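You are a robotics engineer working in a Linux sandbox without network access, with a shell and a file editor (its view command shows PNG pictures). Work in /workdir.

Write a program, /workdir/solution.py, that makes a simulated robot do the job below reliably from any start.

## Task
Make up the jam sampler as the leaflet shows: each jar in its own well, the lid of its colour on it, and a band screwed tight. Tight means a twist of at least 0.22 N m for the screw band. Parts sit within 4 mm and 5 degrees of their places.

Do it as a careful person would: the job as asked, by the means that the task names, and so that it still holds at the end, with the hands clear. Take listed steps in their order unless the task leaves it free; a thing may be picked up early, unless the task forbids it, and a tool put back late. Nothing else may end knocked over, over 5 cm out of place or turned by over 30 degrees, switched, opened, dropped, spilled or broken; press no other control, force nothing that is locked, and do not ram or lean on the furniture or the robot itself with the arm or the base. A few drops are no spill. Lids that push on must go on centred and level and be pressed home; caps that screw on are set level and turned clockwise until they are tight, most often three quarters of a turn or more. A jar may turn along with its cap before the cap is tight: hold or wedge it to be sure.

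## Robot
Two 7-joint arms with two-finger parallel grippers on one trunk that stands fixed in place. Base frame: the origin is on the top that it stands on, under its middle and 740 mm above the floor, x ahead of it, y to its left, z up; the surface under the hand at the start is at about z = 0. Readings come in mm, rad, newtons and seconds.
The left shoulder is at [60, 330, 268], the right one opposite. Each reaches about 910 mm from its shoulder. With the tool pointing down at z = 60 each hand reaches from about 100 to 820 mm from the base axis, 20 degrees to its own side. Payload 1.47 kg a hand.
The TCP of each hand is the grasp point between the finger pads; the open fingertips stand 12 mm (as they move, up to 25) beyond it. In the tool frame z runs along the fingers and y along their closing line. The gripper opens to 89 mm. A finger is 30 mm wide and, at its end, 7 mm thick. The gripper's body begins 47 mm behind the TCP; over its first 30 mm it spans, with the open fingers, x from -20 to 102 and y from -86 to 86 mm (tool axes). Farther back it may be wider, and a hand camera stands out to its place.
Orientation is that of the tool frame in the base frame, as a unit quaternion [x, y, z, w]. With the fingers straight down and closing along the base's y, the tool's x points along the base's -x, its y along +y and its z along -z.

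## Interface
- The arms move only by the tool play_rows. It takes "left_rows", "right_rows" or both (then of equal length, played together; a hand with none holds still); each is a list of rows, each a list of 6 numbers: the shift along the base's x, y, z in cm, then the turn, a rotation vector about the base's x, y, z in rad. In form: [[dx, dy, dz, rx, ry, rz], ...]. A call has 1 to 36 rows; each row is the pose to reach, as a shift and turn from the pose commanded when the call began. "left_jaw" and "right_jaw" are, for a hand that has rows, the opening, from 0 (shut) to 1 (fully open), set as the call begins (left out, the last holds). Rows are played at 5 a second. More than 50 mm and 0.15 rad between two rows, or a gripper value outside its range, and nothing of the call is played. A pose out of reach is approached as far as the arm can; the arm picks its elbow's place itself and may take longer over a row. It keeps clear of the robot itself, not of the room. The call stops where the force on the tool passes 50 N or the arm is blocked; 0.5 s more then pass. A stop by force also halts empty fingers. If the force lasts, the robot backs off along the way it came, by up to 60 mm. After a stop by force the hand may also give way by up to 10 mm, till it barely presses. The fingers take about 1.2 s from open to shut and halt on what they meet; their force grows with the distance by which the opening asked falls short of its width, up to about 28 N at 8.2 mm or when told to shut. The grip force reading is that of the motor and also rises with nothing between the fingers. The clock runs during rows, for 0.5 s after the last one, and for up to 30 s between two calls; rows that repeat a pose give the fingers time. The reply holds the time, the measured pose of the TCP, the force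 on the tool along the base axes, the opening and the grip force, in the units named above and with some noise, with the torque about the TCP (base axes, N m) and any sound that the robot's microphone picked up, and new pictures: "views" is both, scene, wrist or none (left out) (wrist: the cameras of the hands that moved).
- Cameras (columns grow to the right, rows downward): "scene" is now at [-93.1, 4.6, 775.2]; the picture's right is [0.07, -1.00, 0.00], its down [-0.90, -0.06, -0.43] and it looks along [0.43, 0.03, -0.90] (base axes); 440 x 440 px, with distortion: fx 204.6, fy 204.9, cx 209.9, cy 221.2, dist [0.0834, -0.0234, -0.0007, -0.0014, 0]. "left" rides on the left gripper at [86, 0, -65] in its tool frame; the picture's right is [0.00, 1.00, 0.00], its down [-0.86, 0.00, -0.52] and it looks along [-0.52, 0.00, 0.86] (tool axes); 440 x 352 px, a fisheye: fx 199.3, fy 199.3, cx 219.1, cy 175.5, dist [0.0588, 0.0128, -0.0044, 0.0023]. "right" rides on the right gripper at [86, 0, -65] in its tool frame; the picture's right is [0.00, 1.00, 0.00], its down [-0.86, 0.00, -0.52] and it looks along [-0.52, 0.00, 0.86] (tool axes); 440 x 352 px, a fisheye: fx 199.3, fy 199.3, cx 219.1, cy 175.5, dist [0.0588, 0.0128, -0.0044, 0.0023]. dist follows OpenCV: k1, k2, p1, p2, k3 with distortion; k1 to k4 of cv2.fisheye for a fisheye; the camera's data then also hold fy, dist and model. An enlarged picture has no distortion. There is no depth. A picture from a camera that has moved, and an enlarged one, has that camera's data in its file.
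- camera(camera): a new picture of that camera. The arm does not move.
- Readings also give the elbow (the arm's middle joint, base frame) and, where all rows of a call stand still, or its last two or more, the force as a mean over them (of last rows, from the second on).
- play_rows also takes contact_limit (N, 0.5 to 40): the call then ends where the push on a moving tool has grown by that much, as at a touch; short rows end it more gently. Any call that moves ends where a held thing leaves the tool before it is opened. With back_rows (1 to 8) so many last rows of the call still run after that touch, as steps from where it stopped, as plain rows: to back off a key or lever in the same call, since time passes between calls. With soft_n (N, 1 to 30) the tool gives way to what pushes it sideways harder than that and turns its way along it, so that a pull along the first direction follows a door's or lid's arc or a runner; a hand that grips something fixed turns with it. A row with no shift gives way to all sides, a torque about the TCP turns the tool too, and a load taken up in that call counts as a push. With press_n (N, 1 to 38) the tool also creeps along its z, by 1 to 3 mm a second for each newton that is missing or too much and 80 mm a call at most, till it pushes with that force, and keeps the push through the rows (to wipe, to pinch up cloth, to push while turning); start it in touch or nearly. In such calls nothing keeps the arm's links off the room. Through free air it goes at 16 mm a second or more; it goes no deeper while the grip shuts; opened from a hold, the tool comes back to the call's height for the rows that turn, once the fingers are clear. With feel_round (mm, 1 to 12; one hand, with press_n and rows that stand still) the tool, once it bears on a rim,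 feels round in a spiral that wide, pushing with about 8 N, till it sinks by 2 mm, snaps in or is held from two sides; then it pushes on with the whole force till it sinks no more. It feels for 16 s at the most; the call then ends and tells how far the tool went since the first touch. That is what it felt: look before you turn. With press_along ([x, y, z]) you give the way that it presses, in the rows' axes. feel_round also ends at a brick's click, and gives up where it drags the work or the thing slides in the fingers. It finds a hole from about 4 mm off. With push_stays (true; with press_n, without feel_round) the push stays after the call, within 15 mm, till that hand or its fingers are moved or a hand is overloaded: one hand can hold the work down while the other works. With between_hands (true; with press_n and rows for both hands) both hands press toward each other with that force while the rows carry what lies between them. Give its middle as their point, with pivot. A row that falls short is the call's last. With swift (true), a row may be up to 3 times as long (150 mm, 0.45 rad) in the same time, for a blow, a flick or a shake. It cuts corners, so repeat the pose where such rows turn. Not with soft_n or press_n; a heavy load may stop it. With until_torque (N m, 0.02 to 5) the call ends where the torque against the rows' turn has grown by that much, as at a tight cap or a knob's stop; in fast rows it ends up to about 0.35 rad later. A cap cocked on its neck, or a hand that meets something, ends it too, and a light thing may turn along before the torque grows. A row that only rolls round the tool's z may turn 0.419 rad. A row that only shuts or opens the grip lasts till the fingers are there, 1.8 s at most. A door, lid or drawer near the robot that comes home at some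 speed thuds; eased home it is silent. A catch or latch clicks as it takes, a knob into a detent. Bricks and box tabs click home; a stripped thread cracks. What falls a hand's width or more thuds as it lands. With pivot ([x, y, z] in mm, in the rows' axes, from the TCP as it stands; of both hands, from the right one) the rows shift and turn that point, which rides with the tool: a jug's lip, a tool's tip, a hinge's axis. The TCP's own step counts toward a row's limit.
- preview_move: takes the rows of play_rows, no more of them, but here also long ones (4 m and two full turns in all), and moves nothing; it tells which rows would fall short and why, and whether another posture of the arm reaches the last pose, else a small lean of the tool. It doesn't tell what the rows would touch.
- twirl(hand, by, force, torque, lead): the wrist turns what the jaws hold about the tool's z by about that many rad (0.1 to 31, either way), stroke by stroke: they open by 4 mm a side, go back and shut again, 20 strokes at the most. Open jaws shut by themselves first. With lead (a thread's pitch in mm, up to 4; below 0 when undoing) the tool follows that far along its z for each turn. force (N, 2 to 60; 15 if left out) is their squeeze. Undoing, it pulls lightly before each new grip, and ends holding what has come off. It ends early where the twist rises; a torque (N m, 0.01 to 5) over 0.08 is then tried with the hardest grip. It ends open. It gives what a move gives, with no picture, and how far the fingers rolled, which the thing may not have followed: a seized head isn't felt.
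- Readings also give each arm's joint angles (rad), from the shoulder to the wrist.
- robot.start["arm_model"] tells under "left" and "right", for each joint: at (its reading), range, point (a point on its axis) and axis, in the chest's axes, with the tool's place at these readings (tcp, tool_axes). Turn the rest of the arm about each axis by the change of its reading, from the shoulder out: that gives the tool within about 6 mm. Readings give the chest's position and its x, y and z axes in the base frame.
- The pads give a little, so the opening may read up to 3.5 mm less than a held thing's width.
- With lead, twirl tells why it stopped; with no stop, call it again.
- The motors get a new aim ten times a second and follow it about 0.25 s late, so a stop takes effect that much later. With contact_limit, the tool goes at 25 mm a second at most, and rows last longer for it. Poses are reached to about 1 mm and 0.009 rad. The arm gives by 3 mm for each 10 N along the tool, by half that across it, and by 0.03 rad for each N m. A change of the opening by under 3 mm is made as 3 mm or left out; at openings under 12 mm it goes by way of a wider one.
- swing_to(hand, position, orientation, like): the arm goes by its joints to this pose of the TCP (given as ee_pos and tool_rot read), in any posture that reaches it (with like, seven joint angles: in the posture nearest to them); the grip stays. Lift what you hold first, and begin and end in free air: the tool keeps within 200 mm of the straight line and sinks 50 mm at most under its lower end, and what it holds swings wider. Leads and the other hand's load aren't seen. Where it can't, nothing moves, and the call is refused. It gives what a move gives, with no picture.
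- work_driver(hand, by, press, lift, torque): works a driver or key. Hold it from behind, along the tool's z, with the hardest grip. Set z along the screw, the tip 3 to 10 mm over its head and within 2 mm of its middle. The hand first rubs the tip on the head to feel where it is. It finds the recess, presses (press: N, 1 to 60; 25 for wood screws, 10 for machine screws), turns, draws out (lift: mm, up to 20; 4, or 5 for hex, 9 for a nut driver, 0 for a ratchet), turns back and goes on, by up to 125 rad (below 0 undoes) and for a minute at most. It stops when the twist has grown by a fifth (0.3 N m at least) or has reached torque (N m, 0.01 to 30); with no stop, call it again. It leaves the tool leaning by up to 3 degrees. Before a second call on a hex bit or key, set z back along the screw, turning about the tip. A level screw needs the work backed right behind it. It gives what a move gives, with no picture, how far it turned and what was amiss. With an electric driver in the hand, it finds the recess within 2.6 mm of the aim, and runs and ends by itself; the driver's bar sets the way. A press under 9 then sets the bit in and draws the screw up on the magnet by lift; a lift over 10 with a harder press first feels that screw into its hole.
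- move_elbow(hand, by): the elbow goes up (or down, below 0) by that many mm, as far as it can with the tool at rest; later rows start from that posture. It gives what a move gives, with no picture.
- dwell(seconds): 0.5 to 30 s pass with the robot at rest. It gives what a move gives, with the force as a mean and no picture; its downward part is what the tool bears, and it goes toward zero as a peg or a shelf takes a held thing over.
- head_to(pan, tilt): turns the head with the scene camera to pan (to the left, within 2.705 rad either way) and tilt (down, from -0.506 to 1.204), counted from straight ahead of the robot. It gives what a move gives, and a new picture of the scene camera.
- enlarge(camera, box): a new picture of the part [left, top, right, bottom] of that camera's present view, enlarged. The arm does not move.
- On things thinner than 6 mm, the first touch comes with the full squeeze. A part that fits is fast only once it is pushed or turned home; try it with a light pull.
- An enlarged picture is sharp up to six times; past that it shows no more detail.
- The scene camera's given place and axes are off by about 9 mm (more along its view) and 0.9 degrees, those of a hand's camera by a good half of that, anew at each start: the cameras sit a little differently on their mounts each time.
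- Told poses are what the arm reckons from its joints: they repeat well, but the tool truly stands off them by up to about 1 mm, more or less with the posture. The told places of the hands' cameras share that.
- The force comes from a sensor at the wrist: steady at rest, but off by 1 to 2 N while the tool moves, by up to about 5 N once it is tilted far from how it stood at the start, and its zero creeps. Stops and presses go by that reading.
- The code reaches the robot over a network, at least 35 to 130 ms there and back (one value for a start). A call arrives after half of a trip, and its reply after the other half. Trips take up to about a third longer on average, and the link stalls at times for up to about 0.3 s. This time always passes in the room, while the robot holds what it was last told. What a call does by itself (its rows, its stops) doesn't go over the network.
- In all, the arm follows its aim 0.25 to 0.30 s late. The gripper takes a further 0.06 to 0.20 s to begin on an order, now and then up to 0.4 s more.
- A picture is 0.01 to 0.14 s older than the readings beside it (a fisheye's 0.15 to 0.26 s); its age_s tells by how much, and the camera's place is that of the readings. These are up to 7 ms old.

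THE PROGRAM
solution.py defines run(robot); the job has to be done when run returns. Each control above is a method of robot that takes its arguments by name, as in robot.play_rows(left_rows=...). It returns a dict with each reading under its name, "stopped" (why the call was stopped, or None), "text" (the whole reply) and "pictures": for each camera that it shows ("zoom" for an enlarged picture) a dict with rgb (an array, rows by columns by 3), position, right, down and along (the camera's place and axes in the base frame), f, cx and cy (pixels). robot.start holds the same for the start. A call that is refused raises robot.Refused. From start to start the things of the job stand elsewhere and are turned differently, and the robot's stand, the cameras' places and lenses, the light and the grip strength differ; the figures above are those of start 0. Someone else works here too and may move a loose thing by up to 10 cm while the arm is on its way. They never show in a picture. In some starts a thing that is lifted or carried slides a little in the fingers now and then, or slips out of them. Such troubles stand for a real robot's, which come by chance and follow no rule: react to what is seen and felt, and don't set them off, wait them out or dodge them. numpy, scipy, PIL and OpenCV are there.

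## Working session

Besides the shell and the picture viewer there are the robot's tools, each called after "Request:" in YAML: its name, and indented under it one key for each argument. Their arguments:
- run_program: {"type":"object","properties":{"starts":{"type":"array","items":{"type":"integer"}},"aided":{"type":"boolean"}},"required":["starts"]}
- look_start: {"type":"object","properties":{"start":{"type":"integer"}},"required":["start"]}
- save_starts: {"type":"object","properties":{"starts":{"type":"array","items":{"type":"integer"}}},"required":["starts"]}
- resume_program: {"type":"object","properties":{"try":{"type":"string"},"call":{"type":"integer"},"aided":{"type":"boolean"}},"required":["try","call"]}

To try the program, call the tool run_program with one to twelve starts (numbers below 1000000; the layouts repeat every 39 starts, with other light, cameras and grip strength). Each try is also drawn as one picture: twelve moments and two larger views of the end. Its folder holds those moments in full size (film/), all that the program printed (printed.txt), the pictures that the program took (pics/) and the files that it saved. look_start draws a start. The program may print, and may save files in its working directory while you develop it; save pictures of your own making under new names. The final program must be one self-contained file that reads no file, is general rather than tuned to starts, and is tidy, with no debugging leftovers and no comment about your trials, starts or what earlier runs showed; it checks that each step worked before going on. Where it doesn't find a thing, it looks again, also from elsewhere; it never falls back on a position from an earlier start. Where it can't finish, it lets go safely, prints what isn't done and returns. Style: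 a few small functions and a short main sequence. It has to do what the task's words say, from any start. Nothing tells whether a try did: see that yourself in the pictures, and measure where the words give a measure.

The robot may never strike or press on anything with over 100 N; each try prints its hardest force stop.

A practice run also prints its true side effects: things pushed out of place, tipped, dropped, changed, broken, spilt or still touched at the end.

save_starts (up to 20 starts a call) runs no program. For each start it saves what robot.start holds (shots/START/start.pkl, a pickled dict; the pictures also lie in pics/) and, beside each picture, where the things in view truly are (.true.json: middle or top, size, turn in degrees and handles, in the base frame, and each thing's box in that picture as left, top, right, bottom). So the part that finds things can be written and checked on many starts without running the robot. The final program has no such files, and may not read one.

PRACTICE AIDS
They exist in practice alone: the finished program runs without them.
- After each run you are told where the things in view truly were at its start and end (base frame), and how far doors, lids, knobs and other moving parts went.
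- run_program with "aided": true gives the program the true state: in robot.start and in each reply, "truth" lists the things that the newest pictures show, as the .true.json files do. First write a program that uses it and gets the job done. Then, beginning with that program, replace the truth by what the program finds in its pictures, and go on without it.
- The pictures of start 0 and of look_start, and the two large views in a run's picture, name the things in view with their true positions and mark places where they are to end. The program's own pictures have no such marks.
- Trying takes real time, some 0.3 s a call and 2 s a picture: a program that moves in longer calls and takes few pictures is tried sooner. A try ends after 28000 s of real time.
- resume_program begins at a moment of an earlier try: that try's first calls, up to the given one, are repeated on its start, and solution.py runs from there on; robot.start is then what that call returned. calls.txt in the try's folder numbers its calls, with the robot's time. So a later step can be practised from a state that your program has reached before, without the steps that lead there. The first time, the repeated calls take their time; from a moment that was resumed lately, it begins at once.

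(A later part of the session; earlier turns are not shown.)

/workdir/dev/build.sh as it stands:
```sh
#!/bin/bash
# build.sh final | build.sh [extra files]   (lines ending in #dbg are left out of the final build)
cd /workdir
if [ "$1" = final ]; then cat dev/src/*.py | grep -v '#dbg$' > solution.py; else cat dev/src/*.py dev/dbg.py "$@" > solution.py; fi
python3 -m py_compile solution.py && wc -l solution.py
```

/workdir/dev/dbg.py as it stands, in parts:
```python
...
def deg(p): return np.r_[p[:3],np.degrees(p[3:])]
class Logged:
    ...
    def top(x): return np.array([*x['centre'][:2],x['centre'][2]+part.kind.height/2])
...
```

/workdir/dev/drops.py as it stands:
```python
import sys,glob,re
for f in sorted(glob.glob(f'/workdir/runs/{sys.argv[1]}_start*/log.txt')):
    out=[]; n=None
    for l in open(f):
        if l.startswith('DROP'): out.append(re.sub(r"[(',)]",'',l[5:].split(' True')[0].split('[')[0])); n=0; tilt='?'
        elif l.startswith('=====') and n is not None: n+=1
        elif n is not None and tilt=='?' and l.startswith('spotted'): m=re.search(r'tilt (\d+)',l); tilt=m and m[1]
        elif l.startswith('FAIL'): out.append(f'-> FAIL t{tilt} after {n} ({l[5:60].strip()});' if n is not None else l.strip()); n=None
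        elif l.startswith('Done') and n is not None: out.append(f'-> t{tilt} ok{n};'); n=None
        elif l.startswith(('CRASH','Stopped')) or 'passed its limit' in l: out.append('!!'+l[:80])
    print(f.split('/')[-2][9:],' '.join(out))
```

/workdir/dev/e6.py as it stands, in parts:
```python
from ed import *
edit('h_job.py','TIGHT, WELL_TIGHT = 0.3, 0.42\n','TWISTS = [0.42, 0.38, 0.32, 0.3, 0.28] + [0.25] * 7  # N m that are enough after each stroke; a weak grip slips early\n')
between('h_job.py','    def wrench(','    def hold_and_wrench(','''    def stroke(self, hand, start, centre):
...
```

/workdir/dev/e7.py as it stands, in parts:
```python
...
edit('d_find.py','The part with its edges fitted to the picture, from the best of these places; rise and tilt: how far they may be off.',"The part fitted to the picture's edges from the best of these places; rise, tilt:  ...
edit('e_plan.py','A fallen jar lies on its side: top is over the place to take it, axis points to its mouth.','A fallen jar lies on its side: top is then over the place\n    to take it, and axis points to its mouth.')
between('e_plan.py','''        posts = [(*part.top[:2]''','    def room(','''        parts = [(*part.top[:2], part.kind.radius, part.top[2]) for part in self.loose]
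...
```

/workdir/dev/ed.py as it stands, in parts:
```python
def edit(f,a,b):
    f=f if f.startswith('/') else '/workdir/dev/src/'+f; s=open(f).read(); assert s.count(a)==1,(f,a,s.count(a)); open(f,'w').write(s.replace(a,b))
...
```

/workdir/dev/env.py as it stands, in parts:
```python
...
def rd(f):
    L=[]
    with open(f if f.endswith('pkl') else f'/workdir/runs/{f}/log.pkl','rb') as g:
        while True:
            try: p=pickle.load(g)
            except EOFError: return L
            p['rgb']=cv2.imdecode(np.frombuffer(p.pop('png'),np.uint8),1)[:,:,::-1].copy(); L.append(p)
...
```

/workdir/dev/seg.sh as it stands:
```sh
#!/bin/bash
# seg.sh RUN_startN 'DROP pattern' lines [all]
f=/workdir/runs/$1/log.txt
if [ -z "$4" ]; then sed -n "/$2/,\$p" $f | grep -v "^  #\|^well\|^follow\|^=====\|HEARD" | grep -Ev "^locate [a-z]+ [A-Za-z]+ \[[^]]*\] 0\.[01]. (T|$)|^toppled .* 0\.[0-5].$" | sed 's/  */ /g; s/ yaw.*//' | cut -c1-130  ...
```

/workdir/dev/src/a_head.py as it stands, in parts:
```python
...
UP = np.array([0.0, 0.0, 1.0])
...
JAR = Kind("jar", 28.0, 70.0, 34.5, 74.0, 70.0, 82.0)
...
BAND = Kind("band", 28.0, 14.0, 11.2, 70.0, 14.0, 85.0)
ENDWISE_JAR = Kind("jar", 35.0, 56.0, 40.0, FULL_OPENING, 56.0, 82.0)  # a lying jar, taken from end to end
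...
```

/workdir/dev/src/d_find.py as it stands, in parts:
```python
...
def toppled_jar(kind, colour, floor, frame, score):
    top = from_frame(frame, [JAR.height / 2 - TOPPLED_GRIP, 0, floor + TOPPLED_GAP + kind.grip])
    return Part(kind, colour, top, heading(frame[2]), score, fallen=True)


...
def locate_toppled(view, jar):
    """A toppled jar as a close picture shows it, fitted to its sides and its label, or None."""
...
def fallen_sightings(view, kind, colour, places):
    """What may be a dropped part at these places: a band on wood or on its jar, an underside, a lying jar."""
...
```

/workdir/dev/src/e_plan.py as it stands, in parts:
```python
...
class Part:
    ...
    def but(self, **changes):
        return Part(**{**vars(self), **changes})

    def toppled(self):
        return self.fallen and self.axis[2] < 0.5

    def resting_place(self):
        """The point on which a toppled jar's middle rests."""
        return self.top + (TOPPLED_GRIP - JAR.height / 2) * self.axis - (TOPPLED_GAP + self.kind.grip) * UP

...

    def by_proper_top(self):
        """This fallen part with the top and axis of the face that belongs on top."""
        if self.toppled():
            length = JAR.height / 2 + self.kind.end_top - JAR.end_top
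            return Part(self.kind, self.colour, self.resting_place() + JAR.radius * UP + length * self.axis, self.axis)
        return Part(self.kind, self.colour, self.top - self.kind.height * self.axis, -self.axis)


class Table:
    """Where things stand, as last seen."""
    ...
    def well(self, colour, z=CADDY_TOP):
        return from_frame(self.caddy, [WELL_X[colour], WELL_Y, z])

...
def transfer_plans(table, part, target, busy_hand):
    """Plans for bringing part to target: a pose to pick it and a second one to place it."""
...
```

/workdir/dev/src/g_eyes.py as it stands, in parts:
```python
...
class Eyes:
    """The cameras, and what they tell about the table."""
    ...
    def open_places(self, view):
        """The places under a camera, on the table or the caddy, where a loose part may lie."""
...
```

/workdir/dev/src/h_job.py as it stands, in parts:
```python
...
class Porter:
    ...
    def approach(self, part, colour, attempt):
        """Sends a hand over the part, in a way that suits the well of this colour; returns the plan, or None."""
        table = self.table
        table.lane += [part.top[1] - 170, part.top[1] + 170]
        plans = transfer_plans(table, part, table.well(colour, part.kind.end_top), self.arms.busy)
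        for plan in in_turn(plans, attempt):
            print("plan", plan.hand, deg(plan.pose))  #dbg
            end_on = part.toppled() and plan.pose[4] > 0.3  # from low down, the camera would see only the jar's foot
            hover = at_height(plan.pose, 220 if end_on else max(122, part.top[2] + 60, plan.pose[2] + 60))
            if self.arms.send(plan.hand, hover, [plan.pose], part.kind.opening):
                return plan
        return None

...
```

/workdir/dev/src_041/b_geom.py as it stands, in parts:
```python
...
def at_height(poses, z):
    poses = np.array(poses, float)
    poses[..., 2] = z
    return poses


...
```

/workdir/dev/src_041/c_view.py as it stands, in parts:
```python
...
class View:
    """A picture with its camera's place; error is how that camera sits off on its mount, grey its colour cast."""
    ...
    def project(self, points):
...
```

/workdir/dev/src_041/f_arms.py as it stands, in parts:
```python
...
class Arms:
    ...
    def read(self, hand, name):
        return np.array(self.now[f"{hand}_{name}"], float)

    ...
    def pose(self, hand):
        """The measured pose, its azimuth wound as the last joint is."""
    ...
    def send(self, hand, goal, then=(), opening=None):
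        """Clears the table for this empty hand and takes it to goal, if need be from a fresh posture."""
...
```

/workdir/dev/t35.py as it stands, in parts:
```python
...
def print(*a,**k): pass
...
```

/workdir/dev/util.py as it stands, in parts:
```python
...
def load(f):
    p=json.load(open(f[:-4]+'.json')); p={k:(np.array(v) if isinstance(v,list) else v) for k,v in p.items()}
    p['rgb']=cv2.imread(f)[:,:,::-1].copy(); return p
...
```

```bash
cd /workdir/dev && python3 - <<'E'
from ed import *
edit('h_job.py','''            end_on = part.toppled() and plan.pose[4] > 0.3  # from low down, the camera would see only the jar's foot
            hover = at_height(plan.pose, 220 if end_on else max(122, part.top[2] + 60, plan.pose[2] + 60))
            if self.arms.send(plan.hand, hover, [plan.pose], part.kind.opening):''','''            if self.arms.send(plan.hand, part.viewpoint(plan.pose), [plan.pose], part.kind.opening):''')
edit('e_plan.py','''    def by_proper_top(self):''','''    def viewpoint(self, grip):
        """The pose over grip from which to inspect the part; high enough not to see a toppled jar end-on."""
        return at_height(grip, grip[2] + 85 + 200 * max(grip[4], 0) if self.toppled() else max(122, self.top[2] + 60))

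    def by_proper_top(self):''')
E
cat > t38.py <<'E'
exec(open('/workdir/dev/env.py').read())
LY=pickle.load(open('/workdir/dev/layouts.pkl','rb')); e=Eyes.__new__(Eyes)
for s,lo,hi,kind,c,filled in ((3,70,200,JAR,'red',[]),(4,696,800,BAND,'orange',['purple','green']),(16,653,760,BAND,'purple',['red','orange','green'])):
    t=Table(); t.caddy=np.array(LY[s][0]); t.leaflet=np.array(LY[s][1]); t.filled={k:BAND for k in filled}; e.table=t; t.lane=[t.leaflet[1]-480,t.leaflet[1]+480]
    last=None
    for p in rd(f'041_start{s}'):
        if not lo<=p['n']<=hi: continue
        v=View(p,*p['cal']); T=[x for x in p['truth'] or [] if x['name'].endswith('jar') and x['tilt']>40]
        if T: last=T[0]
        if 'dist' in p:
            t0=time.time(); ps=fallen_sightings(v,kind,c,e.open_places(v))
            print(s,p['n'],last and (last['centre'],last['tilt']),[(q.resting_place() if q.toppled() else q.top,round(np.degrees(np.arctan2(q.axis[1],q.axis[0]))),'%.2f'%q.score) for q in ps],'%.1fs'%(time.time()-t0))
            for q in ps:
                if q.toppled() and last and np.linalg.norm(q.resting_place()+28*UP-last['centre'])<15: good=q
        elif last:
            g=toppled_jar(kind,c,28,np.array([*last['centre'][:2],0]),1); px=v.project(g.resting_place()+28*UP)
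            if (px>80).all() and (px<360).all():
                for fl in (28,0):
                    m=g.resting_place()+28*UP; m=v.origin+(m-v.origin)*(v.origin[2]-fl-28)/(v.origin[2]-56)
                    q=locate_toppled(v,toppled_jar(kind,c,fl,np.array([*m[:2],0]),1))
    print('plans',[(pl.hand,deg(pl.pose),round(pl.cost)) for pl in transfer_plans(t,good,t.well(c,kind.end_top),'left')])
    w=good.but(kind=ENDWISE_JAR,top=good.resting_place()+56*UP); print('endwise',[(pl.hand,deg(pl.pose),round(pl.cost)) for pl in transfer_plans(t,w,t.well(c,kind.end_top),'left')])
E
python3 t38.py 2>&1 | sed 's/array//g; s/  */ /g' | cut -c1-220 | head -90
```

```text
3 71 ([335.0, -138.0, 56.0], 91) [(([ 332.1, -141. , 28. ]), -100, '0.56')] 0.2s
3 74 ([335.0, -138.0, 56.0], 91) [(([ 331.3, -142. , 28. ]), -100, '0.40')] 0.2s
toppled [ 335. -138. 28.] [-0.7 0.6 4.5] 0.82 0.93
toppled [ 346.2 -129.3 0. ] [3.1 2.6 4.5] 0.85 0.47
toppled [ 335. -138. 28.] [-0.8 -0.8 4.5] 0.71 0.90
toppled [ 329.7 -145.5 0. ] [ 1.1 -4. 4.4] 0.70 0.46
3 88 ([335.0, -138.0, 56.0], 91) [(([ 327.6, -136.4, 28. ]), -100, '0.67')] 0.2s
3 92 ([335.0, -138.0, 56.0], 91) [] 0.2s
3 94 ([335.0, -138.0, 56.0], 91) [] 0.2s
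3 96 ([335.0, -138.0, 56.0], 91) [(([ 338.2, -112.2, 28. ]), -160, '0.29')] 0.2s
3 98 ([335.0, -138.0, 56.0], 91) [(([ 347. , -140.7, 28. ]), -100, '0.42')] 0.2s
toppled [ 335. -138. 28.] [ 2.3 -3.2 4.5] 0.59 0.89
toppled [ 312.4 -148.9 0. ] [ 2. -5.9 4.6] 0.59 0.46
3 102 ([335.0, -138.0, 56.0], 91) [(([ 334.4, -133.4, 28. ]), -100, '0.47')] 0.4s
3 106 ([335.0, -138.0, 56.0], 91) [(([ 186.2, -679.8, 70. ]), 0, '0.25'), (([ 359.6, -777.9, 0. ]), -40, '0.39')] 0.4s
3 110 ([335.0, -138.0, 56.0], 91) [(([316.8, -47.7, 70. ]), 0, '0.44'), (([ 296.1, -755.3, 0. ]), -140, '0.36'), (([ 332.1, -140.3, 28. ]), -100, '0.31')] 0.5s
toppled [ 335. -138. 28.] [-3. -1.1 4.5] 0.54 0.89
toppled [ 322.2 -102.1 0. ] [-4.4 3.6 4.6] 0.65 0.46
toppled [ 335. -138. 28.] [-3. -1.1 4.5] 0.53 0.86
toppled [ 322.2 -102.1 0. ] [-4.5 3.5 4.6] 0.66 0.46
3 118 ([335.0, -138.0, 56.0], 91) [(([ 353. , -758.8, 0. ]), -80, '0.26')] 0.4s
3 122 ([335.0, -138.0, 56.0], 91) [(([ 341.5, -139.4, 28. ]), -100, '0.41')] 0.3s
toppled [ 335. -138. 28.] [-0.3 -1.8 4.5] 0.58 0.86
toppled [ 312.7 -150.4 0. ] [-2.9 -3.9 4.5] 0.55 0.47
3 126 ([335.0, -138.0, 56.0], 91) [(([ 336.5, -137.4, 28. ]), -100, '0.51')] 0.4s
toppled [ 335. -138. 28.] [-0.1 -0.5 4.5] 0.63 0.99
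toppled [ 339.9 -154.5 0. ] [ 2.4 -2.9 4.5] 0.70 0.44
3 132 ([335.0, -138.0, 56.0], 91) [] 0.3s
3 134 ([335.0, -138.0, 56.0], 91) [] 0.2s
3 136 ([335.0, -138.0, 56.0], 91) [(([ 378.7, -135.2, 0. ]), 0, '0.25'), (([ 369.7, -126.2, 28. ]), -40, '0.33')] 0.3s
toppled [ 335. -138. 28.] [11. 19.5 4.5] 0.36 0.74
toppled [ 310.4 -183.1 0. ] [13.3 17.7 4.6] 0.35 0.57
toppled [ 335. -138. 28.] [11.1 19.7 4.5] 0.35 0.79
toppled [ 310.4 -183.1 0. ] [15.3 18. 4.7] 0.35 0.43
3 142 ([335.0, -138.0, 56.0], 91) [(([ 351.8, -138.8, 28. ]), -80, '0.42')] 0.2s
3 144 ([335.0, -138.0, 56.0], 91) [] 0.2s
3 148 ([335.0, -138.0, 56.0], 91) [(([ 366.2, -758.3, 0. ]), -40, '0.40')] 0.2s
3 152 ([335.0, -138.0, 56.0], 91) [(([ 335.2, -167.3, 98. ]), 0, '0.63'), (([324.6, -99.9, 0. ]), -100, '0.39'), (([ 330.6, -138.9, 28. ]), -100, '0.36')] 0.6s
toppled [ 335. -138. 28.] [-2.9 -1.2 4.5] 0.69 0.86
toppled [ 328.7 -102.8 0. ] [-3.9 3.4 4.6] 0.69 0.43
toppled [ 335. -138. 28.] [-2.9 -1. 4.5] 0.68 0.86
toppled [ 328.7 -102.8 0. ] [-3.7 3.5 4.6] 0.69 0.49
3 160 ([335.0, -138.0, 56.0], 91) [(([ 280.9, -604.7, 70. ]), 0, '0.33'), (([ 324.8, -578.9, 0. ]), 0, '0.28')] 0.6s
3 168 ([335.0, -138.0, 56.0], 91) [(([ 342. , -138.6, 28. ]), -100, '0.64')] 0.3s
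toppled [ 335. -138. 28.] [-0.9 -1.5 4.5] 0.61 0.88
toppled [ 316.2 -144.1 0. ] [-2.6 -3.1 4.5] 0.59 0.51
3 172 ([335.0, -138.0, 56.0], 91) [(([ 333.5, -135.9, 28. ]), -100, '0.66')] 0.2s
3 176 ([335.0, -138.0, 56.0], 91) [] 0.3s
3 178 ([335.0, -138.0, 56.0], 91) [] 0.3s
3 180 ([335.0, -138.0, 56.0], 91) [] 0.2s
3 182 ([335.0, -138.0, 56.0], 91) [(([ 356.4, -137.4, 28. ]), -80, '0.30')] 0.3s
3 184 ([335.0, -138.0, 56.0], 91) [(([ 319. , -131.3, 28. ]), -120, '0.32')] 0.3s
3 190 ([335.0, -138.0, 56.0], 91) [(([ 284.1, -746.5, 70. ]), 0, '0.29'), (([ 353.1, -770.9, 0. ]), -40, '0.37')] 0.4s
3 196 ([335.0, -138.0, 56.0], 91) [(([ 340.6, -177.1, 98. ]), 0, '0.53'), (([ 289. , -764.4, 0. ]), -140, '0.39'), (([ 337. , -140.4, 28. ]), 80, '0.26')] 0.4s
toppled [ 335. -138. 28.] [-3.2 -0.6 1.4] 0.42 0.72
toppled [330.6 -95.3 0. ] [-1.5 3. 4.5] 0.44 0.46
toppled [ 335. -138. 28.] [-3.1 -0.6 1.4] 0.42 0.71
toppled [330.6 -95.3 0. ] [-1.7 3.1 4.5] 0.45 0.47
plans [('right', ([ 333.7, -159.1, 66. , -100. , 0. ]), 4), ('left', ([ 333.7, -159.1, 66. , -100. , 0. ]), 4), ('right', ([ 333.7, -158.9, 69.1, -100. , 15. ]), 12), ('right', ([ 333.6, -159.3, 69.1, -100. , -15. ]), 12
endwise [('right', ([ 337. , -140.4, 66.5, 170. , 0. ]), 4), ('right', ([ 337. , -140.4, 66.5, -10. , 0. ]), 4), ('left', ([ 337. , -140.4, 66.5, -190. , 0. ]), 5), ('left', ([ 337. , -140.4, 66.5, -10. , 0. ]), 5), ('ri
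4 697 ([186.0, 364.0, 28.0], 90) [(([ 383. , -198.2, 73. ]), 0, '0.19'), (([ 383.1, -208.8, 0. ]), -100, '0.25'), (([ 350.1, -226.8, 28. ]), 40, '0.56')] 0.4s
4 704 ([186.0, 364.0, 28.0], 90) [(([ 381.8, -199.3, 73. ]), 0, '0.37'), (([ 364.8, -226.7, 28. ]), -100, '0.35')] 0.6s
4 714 ([186.0, 364.0, 28.0], 90) [(([ 382.6, -199.2, 73. ]), 0, '0.35'), (([ 406.7, -190. , 0. ]), 20, '0.26'), (([ 349.7, -220. , 28. ]), -140, '0.35')] 0.4s
4 751 ([186.0, 364.0, 28.0], 90) [(([ 383.3, -243.8, 0. ]), 80, '0.33'), (([ 368.3, -243.8, 28. ]), 60, '0.51')] 0.5s
4 762 ([186.0, 364.0, 28.0], 90) [(([ 383. , -199.1, 73.1]), 0, '0.38'), (([ 354.9, -223.3, 28. ]), -120, '0.33')] 0.4s
4 789 ([186.0, 364.0, 28.0], 90) [(([ 744.5, -523.9, 73. ]), 0, '0.39'), (([ 236.5, -466. , 0. ]), -140, '0.29'), (([ 356.5, -241. , 28. ]), 60, '0.40')] 0.3s
4 796 ([186.0, 364.0, 28.0], 90) [(([ 382.1, -199.2, 73. ]), 0, '0.41'), (([ 353.5, -223.4, 28. ]), -120, '0.30')] 0.5s
plans [('right', ([ 333.7, -159.1, 66. , -100. , 0. ]), 4), ('left', ([ 333.7, -159.1, 66. , -100. , 0. ]), 4), ('right', ([ 333.7, -158.9, 69.1, -100. , 15. ]), 12), ('right', ([ 333.6, -159.3, 69.1, -100. , -15. ]), 12
endwise [('right', ([ 337. , -140.4, 66.5, -10. , 0. ]), 4), ('right', ([ 337. , -140.4, 66.5, 170. , 0. ]), 4), ('left', ([ 337. , -140.4, 66.5, -10. , 0. ]), 4), ('left', ([ 337. , -140.4, 66.5, -190. , 0. ]), 5), ('ri
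16 654 ([324.0, 206.0, 56.0], 89) [(([312.8, 208.1, 28. ]), -100, '0.42')] 0.2s
toppled [324. 206. 28.] [-1.3 -0.1 4.7] 0.74 0.94
toppled [313.9 199.4 0. ] [-4.8 0.4 4.7] 0.69 0.57
toppled [324. 206. 28.] [-1.2 -0.2 4.7] 0.71 0.96
toppled [313.9 199.4 0. ] [-5.2 0.4 4.7] 0.61 0.57
toppled [324. 206. 28.] [-1.2 -0.2 4.7] 0.74 0.94
toppled [313.9 199.4 0. ] [-5. 0.4 4.7] 0.66 0.61
16 663 ([324.0, 206.0, 56.0], 89) [(([325.5, 206.5, 28. ]), -100, '0.47')] 0.2s
toppled [324. 206. 28.] [-1.6 0.2 4.7] 0.51 0.88
toppled [316.8 221.6 0. ] [4.7 1. 4.6] 0.50 0.49
16 673 ([324.0, 206.0, 56.0], 89) [(([322.8, 208. , 28. ]), -100, '0.49')] 0.2s
toppled [324. 206. 28.] [-1.3 0.1 4.7] 0.64 0.86
toppled [319.5 215.7 0. ] [-3.3 2.8 4.7] 0.66 0.42
16 679 ([324.0, 206.0, 56.0], 89) [] 0.4s
16 681 ([324.0, 206.0, 56.0], 89) [] 0.2s
16 683 ([324.0, 206.0, 56.0], 89) [] 0.3s
16 687 ([324.0, 206.0, 56.0], 89) [(([323.1, 209.3, 28. ]), -100, '0.37')] 0.4s
16 691 ([324.0, 206.0, 56.0], 89) [(([307.3, 221.4, 28. ]), 0, '0.33')] 0.4s
toppled [324. 206. 28.] [-0.7 -0.7 4.7] 0.49 0.83
toppled [322.3 221.1 0. ] [-0.4 1.7 4.7] 0.58 0.47
16 697 ([324.0, 206.0, 56.0], 89) [] 0.2s
```

```bash
cd /workdir/dev && sed -e "s/^DROPS=.*/DROPS={('jar','red'):1,('jar','green'):1,('x','y'):3}/" x_drop3.py > x_drop4.py && cd .. && dev/build.sh dev/x_drop4.py && awk 'length>120 && !/#dbg$/ {print FILENAME": "FNR}' dev/src/*.py
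```

```text
1620 solution.py
```

Request:
run_program:
  starts: [3,4,16,6,7,15,27,33]
  aided: true

```text
start 3: the program ran to its end; ended at 1221 s after 691 calls; force stops 0; side effects: none; picture: runs/042_start3/film.png
truly, at the start (base frame, mm): jam caddy middle [195.0, -139.0, 14.0], turned 173.0 degrees; strawberry jam jar middle [362.0, 185.0, 35.0], turned -90.0 degrees; red flat lid middle [250.0, -493.0, 22.0], turned -169.0 degrees; grape jam jar middle [83.0, 215.0, 35.0], turned 118.0 degrees; purple flat lid middle [146.0, -424.0, 22.0], turned -169.0 degrees; peach jam jar middle [248.0, 25.0, 35.0], turned 70.0 degrees; orange flat lid middle [232.0, -407.0, 22.0], turned -169.0 degrees; mint jam jar middle [245.0, 177.0, 35.0], turned -164.0 degrees; green flat lid middle [164.0, -510.0, 22.0], turned -169.0 degrees; screw band middle [249.0, -313.0, 7.0], turned -5.0 degrees; screw band middle [370.0, -521.0, 7.0], turned 8.0 degrees; screw band middle [271.0, 353.0, 7.0], turned 143.0 degrees; screw band middle [455.0, 117.0, 7.0], turned -120.0 degrees; green and cream tile middle [200.0, -762.0, 10.0], turned -92.0 degrees; red and cream tile middle [200.0, -682.0, 10.0], turned -89.0 degrees; blue and yellow tile middle [200.0, -602.0, 10.0], turned -92.0 degrees
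truly, at the end (base frame, mm): jam caddy middle [195.0, -139.0, 14.0], turned 173.0 degrees; strawberry jam jar middle [321.0, -168.0, 47.0], turned -21.0 degrees; red flat lid middle [320.0, -168.0, 82.0], turned -114.0 degrees; grape jam jar middle [236.0, -157.0, 47.0], turned 150.0 degrees; purple flat lid middle [236.0, -157.0, 82.0], turned -98.0 degrees; peach jam jar middle [151.0, -147.0, 47.0], turned 118.0 degrees; orange flat lid middle [151.0, -146.0, 82.0], turned -172.0 degrees; mint jam jar middle [65.0, -137.0, 47.0], turned -94.0 degrees; green flat lid middle [65.0, -137.0, 82.0], turned -28.0 degrees; screw band middle [236.0, -157.0, 78.0], turned -7.0 degrees; screw band middle [321.0, -168.0, 78.0], turned 66.0 degrees; screw band middle [65.0, -137.0, 78.0], turned 160.0 degrees; screw band middle [151.0, -147.0, 78.0], turned 153.0 degrees; red and cream tile middle [200.0, -682.0, 10.0], turned -89.0 degrees; green and cream tile middle [200.0, -762.0, 10.0], turned -92.0 degrees; rotor vane middle [339.0, 740.0, 40.0], turned -90.0 degrees

start 4: the program ran to its end; ended at 1399 s after 781 calls; force stops 0; side effects: none; picture: runs/042_start4/film.png
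truly, at the start (base frame, mm): jam caddy middle [325.0, -190.0, 14.0], turned -90.0 degrees; strawberry jam jar middle [163.0, 212.0, 35.0], turned -147.0 degrees; red flat lid middle [246.0, -524.0, 22.0], turned -173.0 degrees; grape jam jar middle [269.0, 154.0, 35.0], turned 45.0 degrees; purple flat lid middle [148.0, -447.0, 22.0], turned -173.0 degrees; peach jam jar middle [134.0, 30.0, 35.0], turned 4.0 degrees; orange flat lid middle [235.0, -436.0, 22.0], turned -173.0 degrees; mint jam jar middle [434.0, 117.0, 35.0], turned 88.0 degrees; green flat lid middle [159.0, -535.0, 22.0], turned -173.0 degrees; screw band middle [460.0, -129.0, 7.0], turned 159.0 degrees; screw band middle [523.0, -473.0, 7.0], turned -107.0 degrees; screw band middle [430.0, 13.0, 7.0], turned 92.0 degrees; screw band middle [188.0, -249.0, 7.0], turned -106.0 degrees; red and cream tile middle [250.0, -732.0, 10.0], turned -89.0 degrees; blue and yellow tile middle [250.0, -652.0, 10.0], turned -92.0 degrees; green and cream tile middle [250.0, -812.0, 10.0], turned -92.0 degrees
truly, at the end (base frame, mm): jam caddy middle [325.0, -190.0, 14.0], turned -90.0 degrees; strawberry jam jar middle [339.0, -60.0, 47.0], turned 21.0 degrees; red flat lid middle [339.0, -60.0, 82.0], turned -82.0 degrees; grape jam jar middle [340.0, -146.0, 47.0], turned -79.0 degrees; purple flat lid middle [339.0, -146.0, 82.0], turned -78.0 degrees; peach jam jar middle [338.0, -232.0, 47.0], turned -40.0 degrees; orange flat lid middle [339.0, -233.0, 82.0], turned -106.0 degrees; mint jam jar middle [341.0, -320.0, 47.0], turned -39.0 degrees; green flat lid middle [341.0, -320.0, 82.0], turned -82.0 degrees; screw band middle [340.0, -146.0, 78.0], turned 160.0 degrees; screw band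 middle [341.0, -320.0, 78.0], turned 50.0 degrees; screw band middle [339.0, -60.0, 78.0], turned 90.0 degrees; screw band middle [338.0, -232.0, 78.0], turned -152.0 degrees; rotor vane middle [317.0, 690.0, 40.0], turned -90.0 degrees; red and cream tile middle [250.0, -732.0, 10.0], turned -89.0 degrees; blue and yellow tile middle [250.0, -652.0, 10.0], turned -92.0 degrees

start 16: the program ran to its end; ended at 1698 s after 1477 calls; force stops 0; side effects: none; picture: runs/042_start16/film.png
truly, at the start (base frame, mm): jam caddy middle [307.0, 158.0, 14.0], turned -94.0 degrees; strawberry jam jar middle [126.0, 451.0, 35.0], turned 30.0 degrees; red flat lid middle [303.0, -166.0, 22.0], turned 178.0 degrees; grape jam jar middle [259.0, 437.0, 35.0], turned -76.0 degrees; purple flat lid middle [218.0, -76.0, 22.0], turned 178.0 degrees; peach jam jar middle [430.0, 215.0, 35.0], turned -118.0 degrees; orange flat lid middle [306.0, -78.0, 22.0], turned 178.0 degrees; mint jam jar middle [442.0, 99.0, 35.0], turned -162.0 degrees; green flat lid middle [215.0, -164.0, 22.0], turned 178.0 degrees; screw band middle [638.0, -114.0, 7.0], turned -58.0 degrees; screw band middle [448.0, -11.0, 7.0], turned 38.0 degrees; screw band middle [172.0, 139.0, 7.0], turned 115.0 degrees; screw band middle [169.0, 310.0, 7.0], turned -135.0 degrees; sampler leaflet middle [614.0, 169.0, 133.0], turned -89.0 degrees; lid rest middle [261.0, -121.0, 10.0], turned -92.0 degrees
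truly, at the end (base frame, mm): jam caddy middle [310.0, 158.0, 14.0], turned -95.0 degrees; strawberry jam jar middle [187.0, 312.0, 28.0], turned -141.0 degrees; red flat lid middle [303.0, -166.0, 22.0], turned 178.0 degrees; grape jam jar middle [328.0, 200.0, 47.0], turned -117.0 degrees; purple flat lid middle [328.0, 200.0, 82.0], turned 168.0 degrees; peach jam jar middle [321.0, 112.0, 47.0], turned -159.0 degrees; orange flat lid middle [321.0, 112.0, 82.0], turned 176.0 degrees; mint jam jar middle [314.0, 27.0, 47.0], turned -51.0 degrees; green flat lid middle [314.0, 26.0, 82.0], turned 163.0 degrees; screw band middle [314.0, 27.0, 78.0], turned -167.0 degrees; screw band middle [321.0, 112.0, 78.0], turned 43.0 degrees; screw band middle [328.0, 200.0, 78.0], turned 129.0 degrees; screw band middle [132.0, 273.0, 7.0], turned -145.0 degrees; green and cream tile middle [250.0, -512.0, 10.0], turned -92.0 degrees; red and cream tile middle [330.0, -512.0, 10.0], turned 177.0 degrees; red and cream tile middle [250.0, -432.0, 10.0], turned -89.0 degrees

start 6: the program ran to its end; ended at 2488 s after 1731 calls; force stops 1, the hardest at 50 N; side effects: none; picture: runs/042_start6/film.png
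truly, at the start (base frame, mm): jam caddy middle [191.0, -87.0, 14.0], turned 80.0 degrees; strawberry jam jar middle [168.0, 168.0, 35.0], turned -22.0 degrees; red flat lid middle [260.0, -515.0, 22.0], turned -163.0 degrees; grape jam jar middle [364.0, 272.0, 35.0], turned -82.0 degrees; purple flat lid middle [150.0, -457.0, 22.0], turned -163.0 degrees; peach jam jar middle [339.0, 36.0, 35.0], turned 34.0 degrees; orange flat lid middle [234.0, -431.0, 22.0], turned -163.0 degrees; mint jam jar middle [288.0, 168.0, 35.0], turned -121.0 degrees; green flat lid middle [176.0, -541.0, 22.0], turned -163.0 degrees; screw band middle [556.0, -441.0, 7.0], turned 29.0 degrees; screw band middle [400.0, -517.0, 7.0], turned 7.0 degrees; screw band middle [372.0, -110.0, 7.0], turned 170.0 degrees; screw band middle [438.0, -10.0, 7.0], turned -154.0 degrees; red and cream tile middle [250.0, -732.0, 10.0], turned -89.0 degrees; sampler leaflet middle [624.0, -160.0, 133.0], turned -91.0 degrees; blue and yellow tile middle [250.0, -652.0, 10.0], turned -92.0 degrees
truly, at the end (base frame, mm): jam caddy middle [180.0, -65.0, 14.0], turned 79.0 degrees; strawberry jam jar middle [153.0, -102.0, 48.0], turned 81.0 degrees; red flat lid middle [260.0, -515.0, 22.0], turned -163.0 degrees; grape jam jar middle [441.0, 124.0, 35.0], turned -104.0 degrees; purple flat lid middle [150.0, -457.0, 22.0], turned -163.0 degrees; peach jam jar middle [186.0, -37.0, 52.0], turned 13.0 degrees; orange flat lid middle [199.0, -66.0, 67.0], turned -88.0 degrees; mint jam jar middle [191.0, 66.0, 47.0], turned -3.0 degrees; green flat lid middle [191.0, 66.0, 82.0], turned -64.0 degrees; screw band middle [191.0, 66.0, 78.0], turned 122.0 degrees; screw band middle [198.0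, -63.0, 66.0], turned 70.0 degrees; screw band middle [372.0, -110.0, 7.0], turned 170.0 degrees; screw band middle [438.0, -10.0, 7.0], turned -154.0 degrees; rotor vane middle [317.0, 690.0, 40.0], turned -90.0 degrees; red and cream tile middle [250.0, -732.0, 10.0], turned -89.0 degrees; blue and yellow tile middle [250.0, -652.0, 10.0], turned -92.0 degrees

start 7: the program ran to its end; ended at 1366 s after 761 calls; force stops 0; side effects: none; picture: runs/042_start7/film.png
truly, at the start (base frame, mm): jam caddy middle [265.0, 287.0, 14.0], turned -87.0 degrees; strawberry jam jar middle [305.0, 673.0, 35.0], turned -142.0 degrees; red flat lid middle [366.0, -55.0, 22.0], turned 171.0 degrees; grape jam jar middle [501.0, 532.0, 35.0], turned -23.0 degrees; purple flat lid middle [294.0, 46.0, 22.0], turned 171.0 degrees; peach jam jar middle [268.0, 564.0, 35.0], turned 67.0 degrees; orange flat lid middle [381.0, 32.0, 22.0], turned 171.0 degrees; mint jam jar middle [398.0, 311.0, 35.0], turned -37.0 degrees; green flat lid middle [279.0, -41.0, 22.0], turned 171.0 degrees; screw band middle [435.0, -158.0, 7.0], turned -121.0 degrees; screw band middle [104.0, 90.0, 7.0], turned -7.0 degrees; screw band middle [114.0, 430.0, 7.0], turned -70.0 degrees; screw band middle [102.0, 668.0, 7.0], turned 173.0 degrees; lid rest middle [330.0, -5.0, 10.0], turned -99.0 degrees; sampler leaflet middle [587.0, 208.0, 133.0], turned -94.0 degrees; red and cream tile middle [280.0, -202.0, 10.0], turned -85.0 degrees
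truly, at the end (base frame, mm): jam caddy middle [265.0, 287.0, 14.0], turned -87.0 degrees; strawberry jam jar middle [273.0, 417.0, 47.0], turned 170.0 degrees; red flat lid middle [273.0, 417.0, 82.0], turned -96.0 degrees; grape jam jar middle [449.0, 133.0, 28.0], turned -24.0 degrees; peach jam jar middle [281.0, 245.0, 47.0], turned -83.0 degrees; orange flat lid middle [281.0, 246.0, 82.0], turned 146.0 degrees; mint jam jar middle [286.0, 160.0, 47.0], turned 74.0 degrees; green flat lid middle [286.0, 160.0, 82.0], turned -177.0 degrees; screw band middle [286.0, 160.0, 78.0], turned -77.0 degrees; screw band middle [281.0, 245.0, 78.0], turned -40.0 degrees; screw band middle [462.0, 162.0, 28.0], turned 156.0 degrees; screw band middle [273.0, 417.0, 78.0], turned 132.0 degrees

start 15: the program ran to its end; ended at 1077 s after 600 calls; force stops 0; side effects: none; picture: runs/042_start15/film.png
truly, at the start (base frame, mm): jam caddy middle [314.0, -181.0, 14.0], turned -90.0 degrees; strawberry jam jar middle [380.0, 71.0, 35.0], turned 96.0 degrees; red flat lid middle [250.0, -543.0, 22.0], turned 171.0 degrees; grape jam jar middle [468.0, -191.0, 35.0], turned 150.0 degrees; purple flat lid middle [178.0, -442.0, 22.0], turned 171.0 degrees; peach jam jar middle [465.0, -31.0, 35.0], turned -22.0 degrees; orange flat lid middle [265.0, -456.0, 22.0], turned 171.0 degrees; mint jam jar middle [193.0, 195.0, 35.0], turned -174.0 degrees; green flat lid middle [164.0, -529.0, 22.0], turned 171.0 degrees; screw band middle [162.0, -179.0, 7.0], turned -147.0 degrees; screw band middle [485.0, -368.0, 7.0], turned 122.0 degrees; screw band middle [145.0, -15.0, 7.0], turned -26.0 degrees; screw band middle [385.0, 257.0, 7.0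], turned -12.0 degrees; sampler leaflet middle [647.0, -93.0, 133.0], turned -95.0 degrees; red and cream tile middle [250.0, -732.0, 10.0], turned -89.0 degrees; blue and yellow tile middle [250.0, -652.0, 10.0], turned -92.0 degrees
truly, at the end (base frame, mm): jam caddy middle [316.0, -182.0, 14.0], turned -90.0 degrees; strawberry jam jar middle [331.0, -55.0, 47.0], turned 122.0 degrees; red flat lid middle [331.0, -55.0, 82.0], turned -95.0 degrees; grape jam jar middle [331.0, -141.0, 47.0], turned 153.0 degrees; purple flat lid middle [331.0, -140.0, 82.0], turned -95.0 degrees; peach jam jar middle [330.0, -225.0, 47.0], turned -48.0 degrees; orange flat lid middle [331.0, -225.0, 82.0], turned -135.0 degrees; mint jam jar middle [332.0, -311.0, 47.0], turned -13.0 degrees; green flat lid middle [332.0, -311.0, 82.0], turned -96.0 degrees; screw band middle [330.0, -225.0, 78.0], turned 172.0 degrees; screw band middle [332.0, -311.0, 78.0], turned 161.0 degrees; screw band middle [331.0, -141.0, 78.0], turned -26.0 degrees; screw band middle [331.0, -55.0, 78.0], turned -72.0 degrees; rotor vane middle [317.0, 690.0, 40.0], turned -90.0 degrees; red and cream tile middle [250.0, -732.0, 10.0], turned -89.0 degrees; blue and yellow tile middle [250.0, -652.0, 10.0], turned -92.0 degrees

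start 27: the program ran to its end; ended at 1117 s after 630 calls; force stops 0; side effects: none; picture: runs/042_start27/film.png
truly, at the start (base frame, mm): jam caddy middle [318.0, -170.0, 14.0], turned -90.0 degrees; strawberry jam jar middle [496.0, 266.0, 35.0], turned 62.0 degrees; red flat lid middle [246.0, -534.0, 22.0], turned 171.0 degrees; grape jam jar middle [326.0, 294.0, 35.0], turned -89.0 degrees; purple flat lid middle [173.0, -433.0, 22.0], turned 171.0 degrees; peach jam jar middle [479.0, 24.0, 35.0], turned 32.0 degrees; orange flat lid middle [260.0, -447.0, 22.0], turned 171.0 degrees; mint jam jar middle [176.0, 271.0, 35.0], turned 37.0 degrees; green flat lid middle [159.0, -520.0, 22.0], turned 171.0 degrees; screw band middle [465.0, -260.0, 7.0], turned 111.0 degrees; screw band middle [410.0, -457.0, 7.0], turned 44.0 degrees; screw band middle [173.0, 72.0, 7.0], turned 118.0 degrees; screw band middle [170.0, -31.0, 7.0], turned 49.0 degrees; sampler leaflet middle [649.0, -209.0, 133.0], turned -85.0 degrees; red and cream tile middle [250.0, -732.0, 10.0], turned -89.0 degrees; blue and yellow tile middle [250.0, -652.0, 10.0], turned -92.0 degrees
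truly, at the end (base frame, mm): jam caddy middle [319.0, -171.0, 14.0], turned -90.0 degrees; strawberry jam jar middle [334.0, -43.0, 47.0], turned 73.0 degrees; red flat lid middle [334.0, -43.0, 82.0], turned -97.0 degrees; grape jam jar middle [334.0, -130.0, 47.0], turned -145.0 degrees; purple flat lid middle [334.0, -130.0, 82.0], turned -95.0 degrees; peach jam jar middle [332.0, -214.0, 47.0], turned -24.0 degrees; orange flat lid middle [332.0, -214.0, 82.0], turned -136.0 degrees; mint jam jar middle [332.0, -299.0, 47.0], turned 154.0 degrees; green flat lid middle [332.0, -299.0, 82.0], turned -97.0 degrees; screw band middle [332.0, -214.0, 78.0], turned 107.0 degrees; screw band middle [332.0, -299.0, 78.0], turned 95.0 degrees; screw band middle [334.0, -43.0, 78.0], turned 118.0 degrees; screw band middle [334.0, -130.0, 78.0], turned 53.0 degrees; rotor vane middle [317.0, 690.0, 40.0], turned -90.0 degrees; red and cream tile middle [250.0, -732.0, 10.0], turned -89.0 degrees; blue and yellow tile middle [250.0, -652.0, 10.0], turned -92.0 degrees

start 33: the program ran to its end; ended at 1018 s after 558 calls; force stops 0; side effects: none; picture: runs/042_start33/film.png
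truly, at the start (base frame, mm): jam caddy middle [240.0, -99.0, 14.0], turned 171.0 degrees; strawberry jam jar middle [175.0, 38.0, 35.0], turned -108.0 degrees; red flat lid middle [396.0, -347.0, 22.0], turned 177.0 degrees; grape jam jar middle [500.0, 178.0, 35.0], turned -70.0 degrees; purple flat lid middle [313.0, -254.0, 22.0], turned 177.0 degrees; peach jam jar middle [444.0, 270.0, 35.0], turned -86.0 degrees; orange flat lid middle [401.0, -259.0, 22.0], turned 177.0 degrees; mint jam jar middle [403.0, 86.0, 35.0], turned -51.0 degrees; green flat lid middle [308.0, -342.0, 22.0], turned 177.0 degrees; screw band middle [219.0, -254.0, 7.0], turned 157.0 degrees; screw band middle [424.0, -527.0, 7.0], turned 179.0 degrees; screw band middle [36.0, 183.0, 7.0], turned -142.0 degrees; screw band middle [186.0, 328.0, 7.0], turned -157.0 degrees; sampler leaflet middle [588.0, -118.0, 133.0], turned -85.0 degrees; lid rest middle [355.0, -301.0, 10.0], turned -93.0 degrees
truly, at the end (base frame, mm): jam caddy middle [241.0, -99.0, 14.0], turned 171.0 degrees; strawberry jam jar middle [368.0, -132.0, 47.0], turned -83.0 degrees; red flat lid middle [368.0, -133.0, 82.0], turned -168.0 degrees; grape jam jar middle [283.0, -119.0, 47.0], turned -46.0 degrees; purple flat lid middle [282.0, -119.0, 82.0], turned 160.0 degrees; peach jam jar middle [197.0, -107.0, 47.0], turned -141.0 degrees; orange flat lid middle [197.0, -107.0, 82.0], turned 173.0 degrees; mint jam jar middle [113.0, -95.0, 47.0], turned 156.0 degrees; green flat lid middle [113.0, -95.0, 82.0], turned -134.0 degrees; screw band middle [283.0, -119.0, 78.0], turned 128.0 degrees; screw band middle [368.0, -132.0, 78.0], turned -139.0 degrees; screw band middle [197.0, -107.0,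 78.0], turned -70.0 degrees; screw band middle [113.0, -95.0, 78.0], turned 137.0 degrees; rotor vane middle [267.0, 740.0, 40.0], turned -90.0 degrees; red and cream tile middle [200.0, -682.0, 10.0], turned -89.0 degrees; green and cream tile middle [200.0, -762.0, 10.0], turned -92.0 degrees
```

```bash
cd /workdir; python3 dev/drops.py 042 | cut -c1-260; grep -l CRASH runs/042*/log.txt; dev/seg.sh 042_start6 "DROP ('jar', 'red')" 36 150; echo ...; grep -n "passed its\|limit" runs/042_start6/log.txt | grep -v act_limit | cut -c1-200
```

```text
15 jar red -> t0 ok1; jar green False  -> t90 ok1; aloft  -> t? ok1;
16 jar red -> FAIL t90 after 11 (red jar in its well the jar could not be brought to its); jar green -> t90 ok1;
27 jar red -> t0 ok1; jar green -> t90 ok2; aloft  -> t? ok1;
3 jar red -> t90 ok1; jar green -> t0 ok1; aloft  -> t? ok1;
33 jar red -> t0 ok1; jar green -> t0 ok1;
4 jar red -> t90 ok1; jar green -> t90 ok2; aloft  -> t? ok1;
6 jar red -> FAIL t? after 11 (red jar in its well the jar could not be brought to its); !!  #862 t1131 r n6 [159.  -97.7 130. ] 40/-0.7 F [-2.  -0.5  2.8] Tz 0.02 w 56.0  FAIL purple jar in its well an arm ran into something jar green -> t90 ok1; aloft  -> FA
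7 jar red -> t90 ok2; jar green -> t0 ok1; aloft  -> FAIL t90 after 12 (band of the purple jar tight the band could not be brou);
DROP ('jar', 'red') True [160.3 -41.8 178. -60.3 28.2]
 #67 t120 l n1 [160.7 -42.4 178.2] -60/28.1 F [-1.2 -0.1 1.4] Tz -0.07 w 80.0 q [ 0.3 0.3 1. 2. -0.1 1.5 0.3] left_jaw=0.90 
 #68 t122 l n1 [160.6 -42.3 178. ] -60/28.1 F [-1.1 0.1 1.5] Tz -0.05 w 0.0 q [ 0.3 0.3 1. 2. -0.1 1.5 0.3] left_jaw=0.00 
 #69 t124 l n1 [160.7 -42.3 177.9] -60/28.1 F [-1. 0. 1.5] Tz -0.04 w 73.6 q [ 0.3 0.3 1. 2. -0.1 1.5 0.3] left_jaw=0.83 
 #70 t125 l n5 [160.4 -41.9 240.8] -60/28.1 F [-1.4 -0.1 1.3] Tz -0.09 w 88.4 q [ 0.3 0.2 1. 1.9 -0. 1.7 0.3] left_jaw=1.00 
 #73 t128 l n7 [190.7 -87.2 262.5] -70/0.0 F [0.3 0.7 0.5] Tz 0.01 w 88.4 q [ 0.3 -0.2 0.9 2.1 0.2 1.2 -0.1] 
well [ 0.7 -0.8 -0. ] 0.88
well [ 0.1 -0.5 -0. ] 0.92
follow [-1. 0.8 0. ] [ 154.3 -211.6 28. ] [198.2 42.8 28. ]
===== jar red
plan right [ 154. -210.8 74.4 80. 28. ]
 #80 t138 l n35 [186.2 709.7 319.8] 72/-0.2 F [0. 0.5 0.5] Tz 0.0 w 88.4 q [-0.8 -0.3 -0.4 2.1 -0.1 1.4 0.1] 
 #82 t145 r n28 [ 153.5 -211.2 141.7] 80/28.2 F [-0.5 0.1 -0.6] Tz 0.04 w 74.0 q [ 0.7 -0.7 0.4 2.8 0.1 1.4 -0.5] right_jaw=0.83 
locate jar red [ 153.9 -211.4 82. ] 0.02 T[20.1 90.4 1. ] tilt 113 yaw 23.0
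locate jar red [ 153.9 -211.4 82. ] 0.07 [12.3 27.4 17.3] [ 1. -1.4] 0.45 T[ 7.9 62.9 -16.3] tilt 113 yaw 23.0
locate jar red [ 153.9 -211.4 82. ] 0.11 [13.8 26.6 9.6] [ 1.4 -0.4] 0.39 T[ 6.3 63.7 -8.6] tilt 113 yaw 23.0
 #85 t148 r n6 [ 153.4 -211.1 240. ] 80/28.2 F [-0.5 -0.1 -0.8] Tz 0.04 w 88.8 q [ 0.7 -0.8 0.4 2.6 0. 1.7 -0.5] right_jaw=1.00 
toppled [ 198.3 -204. 28. ] [-0.5 -2.1 5.1] 0.29 0.46
===== jar red
 #90 t156 r n26 [ 186.2 -709.7 319.9] -72/0.0 F [0. 0.1 0.1] Tz 0.01 w 88.8 q [-0.5 -0.4 -0.7 2. -0.2 1.4 0.2] 
 #91 t157 l n6 [257.9 756.7 319.8] 65/0.0 F [0.5 0.5 0.7] Tz 0.0 w 88.4 q [-0.7 -0. -0.4 1.8 -0. 1.4 0. ] left_jaw=1.00 
 #93 t160 l n11 [413.7 516.3 320.1] 28/-0.1 F [0.4 0.4 0.7] Tz 0.01 w 88.4 q [-0.4 -0.3 -0.1 2.1 -0. 1.4 0. ] left_jaw=1.00 
 #95 t164 l n10 [609.4 350.5 319.7] 2/0.1 F [-0.3 0.7 0.6] Tz 0.0 w 88.4 q [-0.1 0.3 0.1 1.5 -0. 1.4 0. ] left_jaw=1.00 
toppled [ 199.6 -116.8 28. ] [-13.6 -9.5 5.1] 0.41 0.31
 #99 t168 l n11 [525. 36.2 320.3] -32/-0.0 F [0.4 0.3 0.8] Tz 0.01 w 88.4 q [ 0.2 0.3 0.4 1.5 -0.1 1.4 0.1] left_jaw=1.00 
toppled [ 127.9 -126.1 0. ] [ 15. -16.7 4.8] 0.62 0.31
toppled [ 175.9 -132.1 28. ] [-5.9 4.1 4.6] 0.60 0.29
 #105 t174 l n11 [234.8 15.7 320. ] -61/-0.2 F [0.1 0. 0.8] Tz 0.0 w 88.4 q [ 0.4 -0.5 0.5 2.2 0.2 1.4 -0.2] left_jaw=1.00 
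locate jar red [178.8 -99.1 98. ] 0.49 [-2.3 -2.8 0. ] [0. 0.] 0.34 T[ -2.5 -19. -15. ] tilt 113 yaw 23.0
locate jar red [178.8 -99.1 98. ] 0.47 [ -9. -18.5 -29. ] [ 0.6 -2.1] 0.32 T[ 4.2 -3.3 14. ] tilt 113 yaw 23.0
locate jar red [178.8 -99.1 98. ] 0.49 [ -2.8 -14. 1.7] [-0.2 0.6] 0.35 T[ -2. -7.9 -16.7] tilt 113 yaw 23.0
toppled [ 181.8 -126.7 28. ] [-11.2 0.6 4.5] 0.69 0.38
 #112 t183 l n26 [186.4 709.5 319.8] 71/0.1 F [0.2 0.5 0.7] Tz 0.01 w 88.4 q [-0.6 -0.3 -0.5 2.1 -0.2 1.4 0.1] 
 #113 t185 r n6 [ 258.3 -756.6 320. ] -65/-0.2 F [-0.1 0.2 -0.2] Tz 0.0 w 88.8 q [-0.4 -0. -0.7 1.8 -0. 1.4 0. ] right_jaw=1.00 
toppled [ 415.8 -814.3 0. ] [-9.2 -6.9 5.5] 0.42 0.36
 #117 t189 r n11 [ 413.2 -517. 320.1] -28/-0.0 F [ 0. 0.2 -0.3] Tz -0.01 w 88.8 q [-0.1 -0.3 -0.3 2.1 -0.1 1.4 0.1] right_jaw=1.00 
...
616:  #862 t1131 r n6 [159.  -97.7 130. ] 40/-0.7 F [-2.  -0.5  2.8] Tz 0.02 w 56.0 q [ 0.7 -0.8  0.5  2.9  0.5  1.   0.1]  row 5 (right hand): the force on the tool passed its limit at 50 N (the read
```

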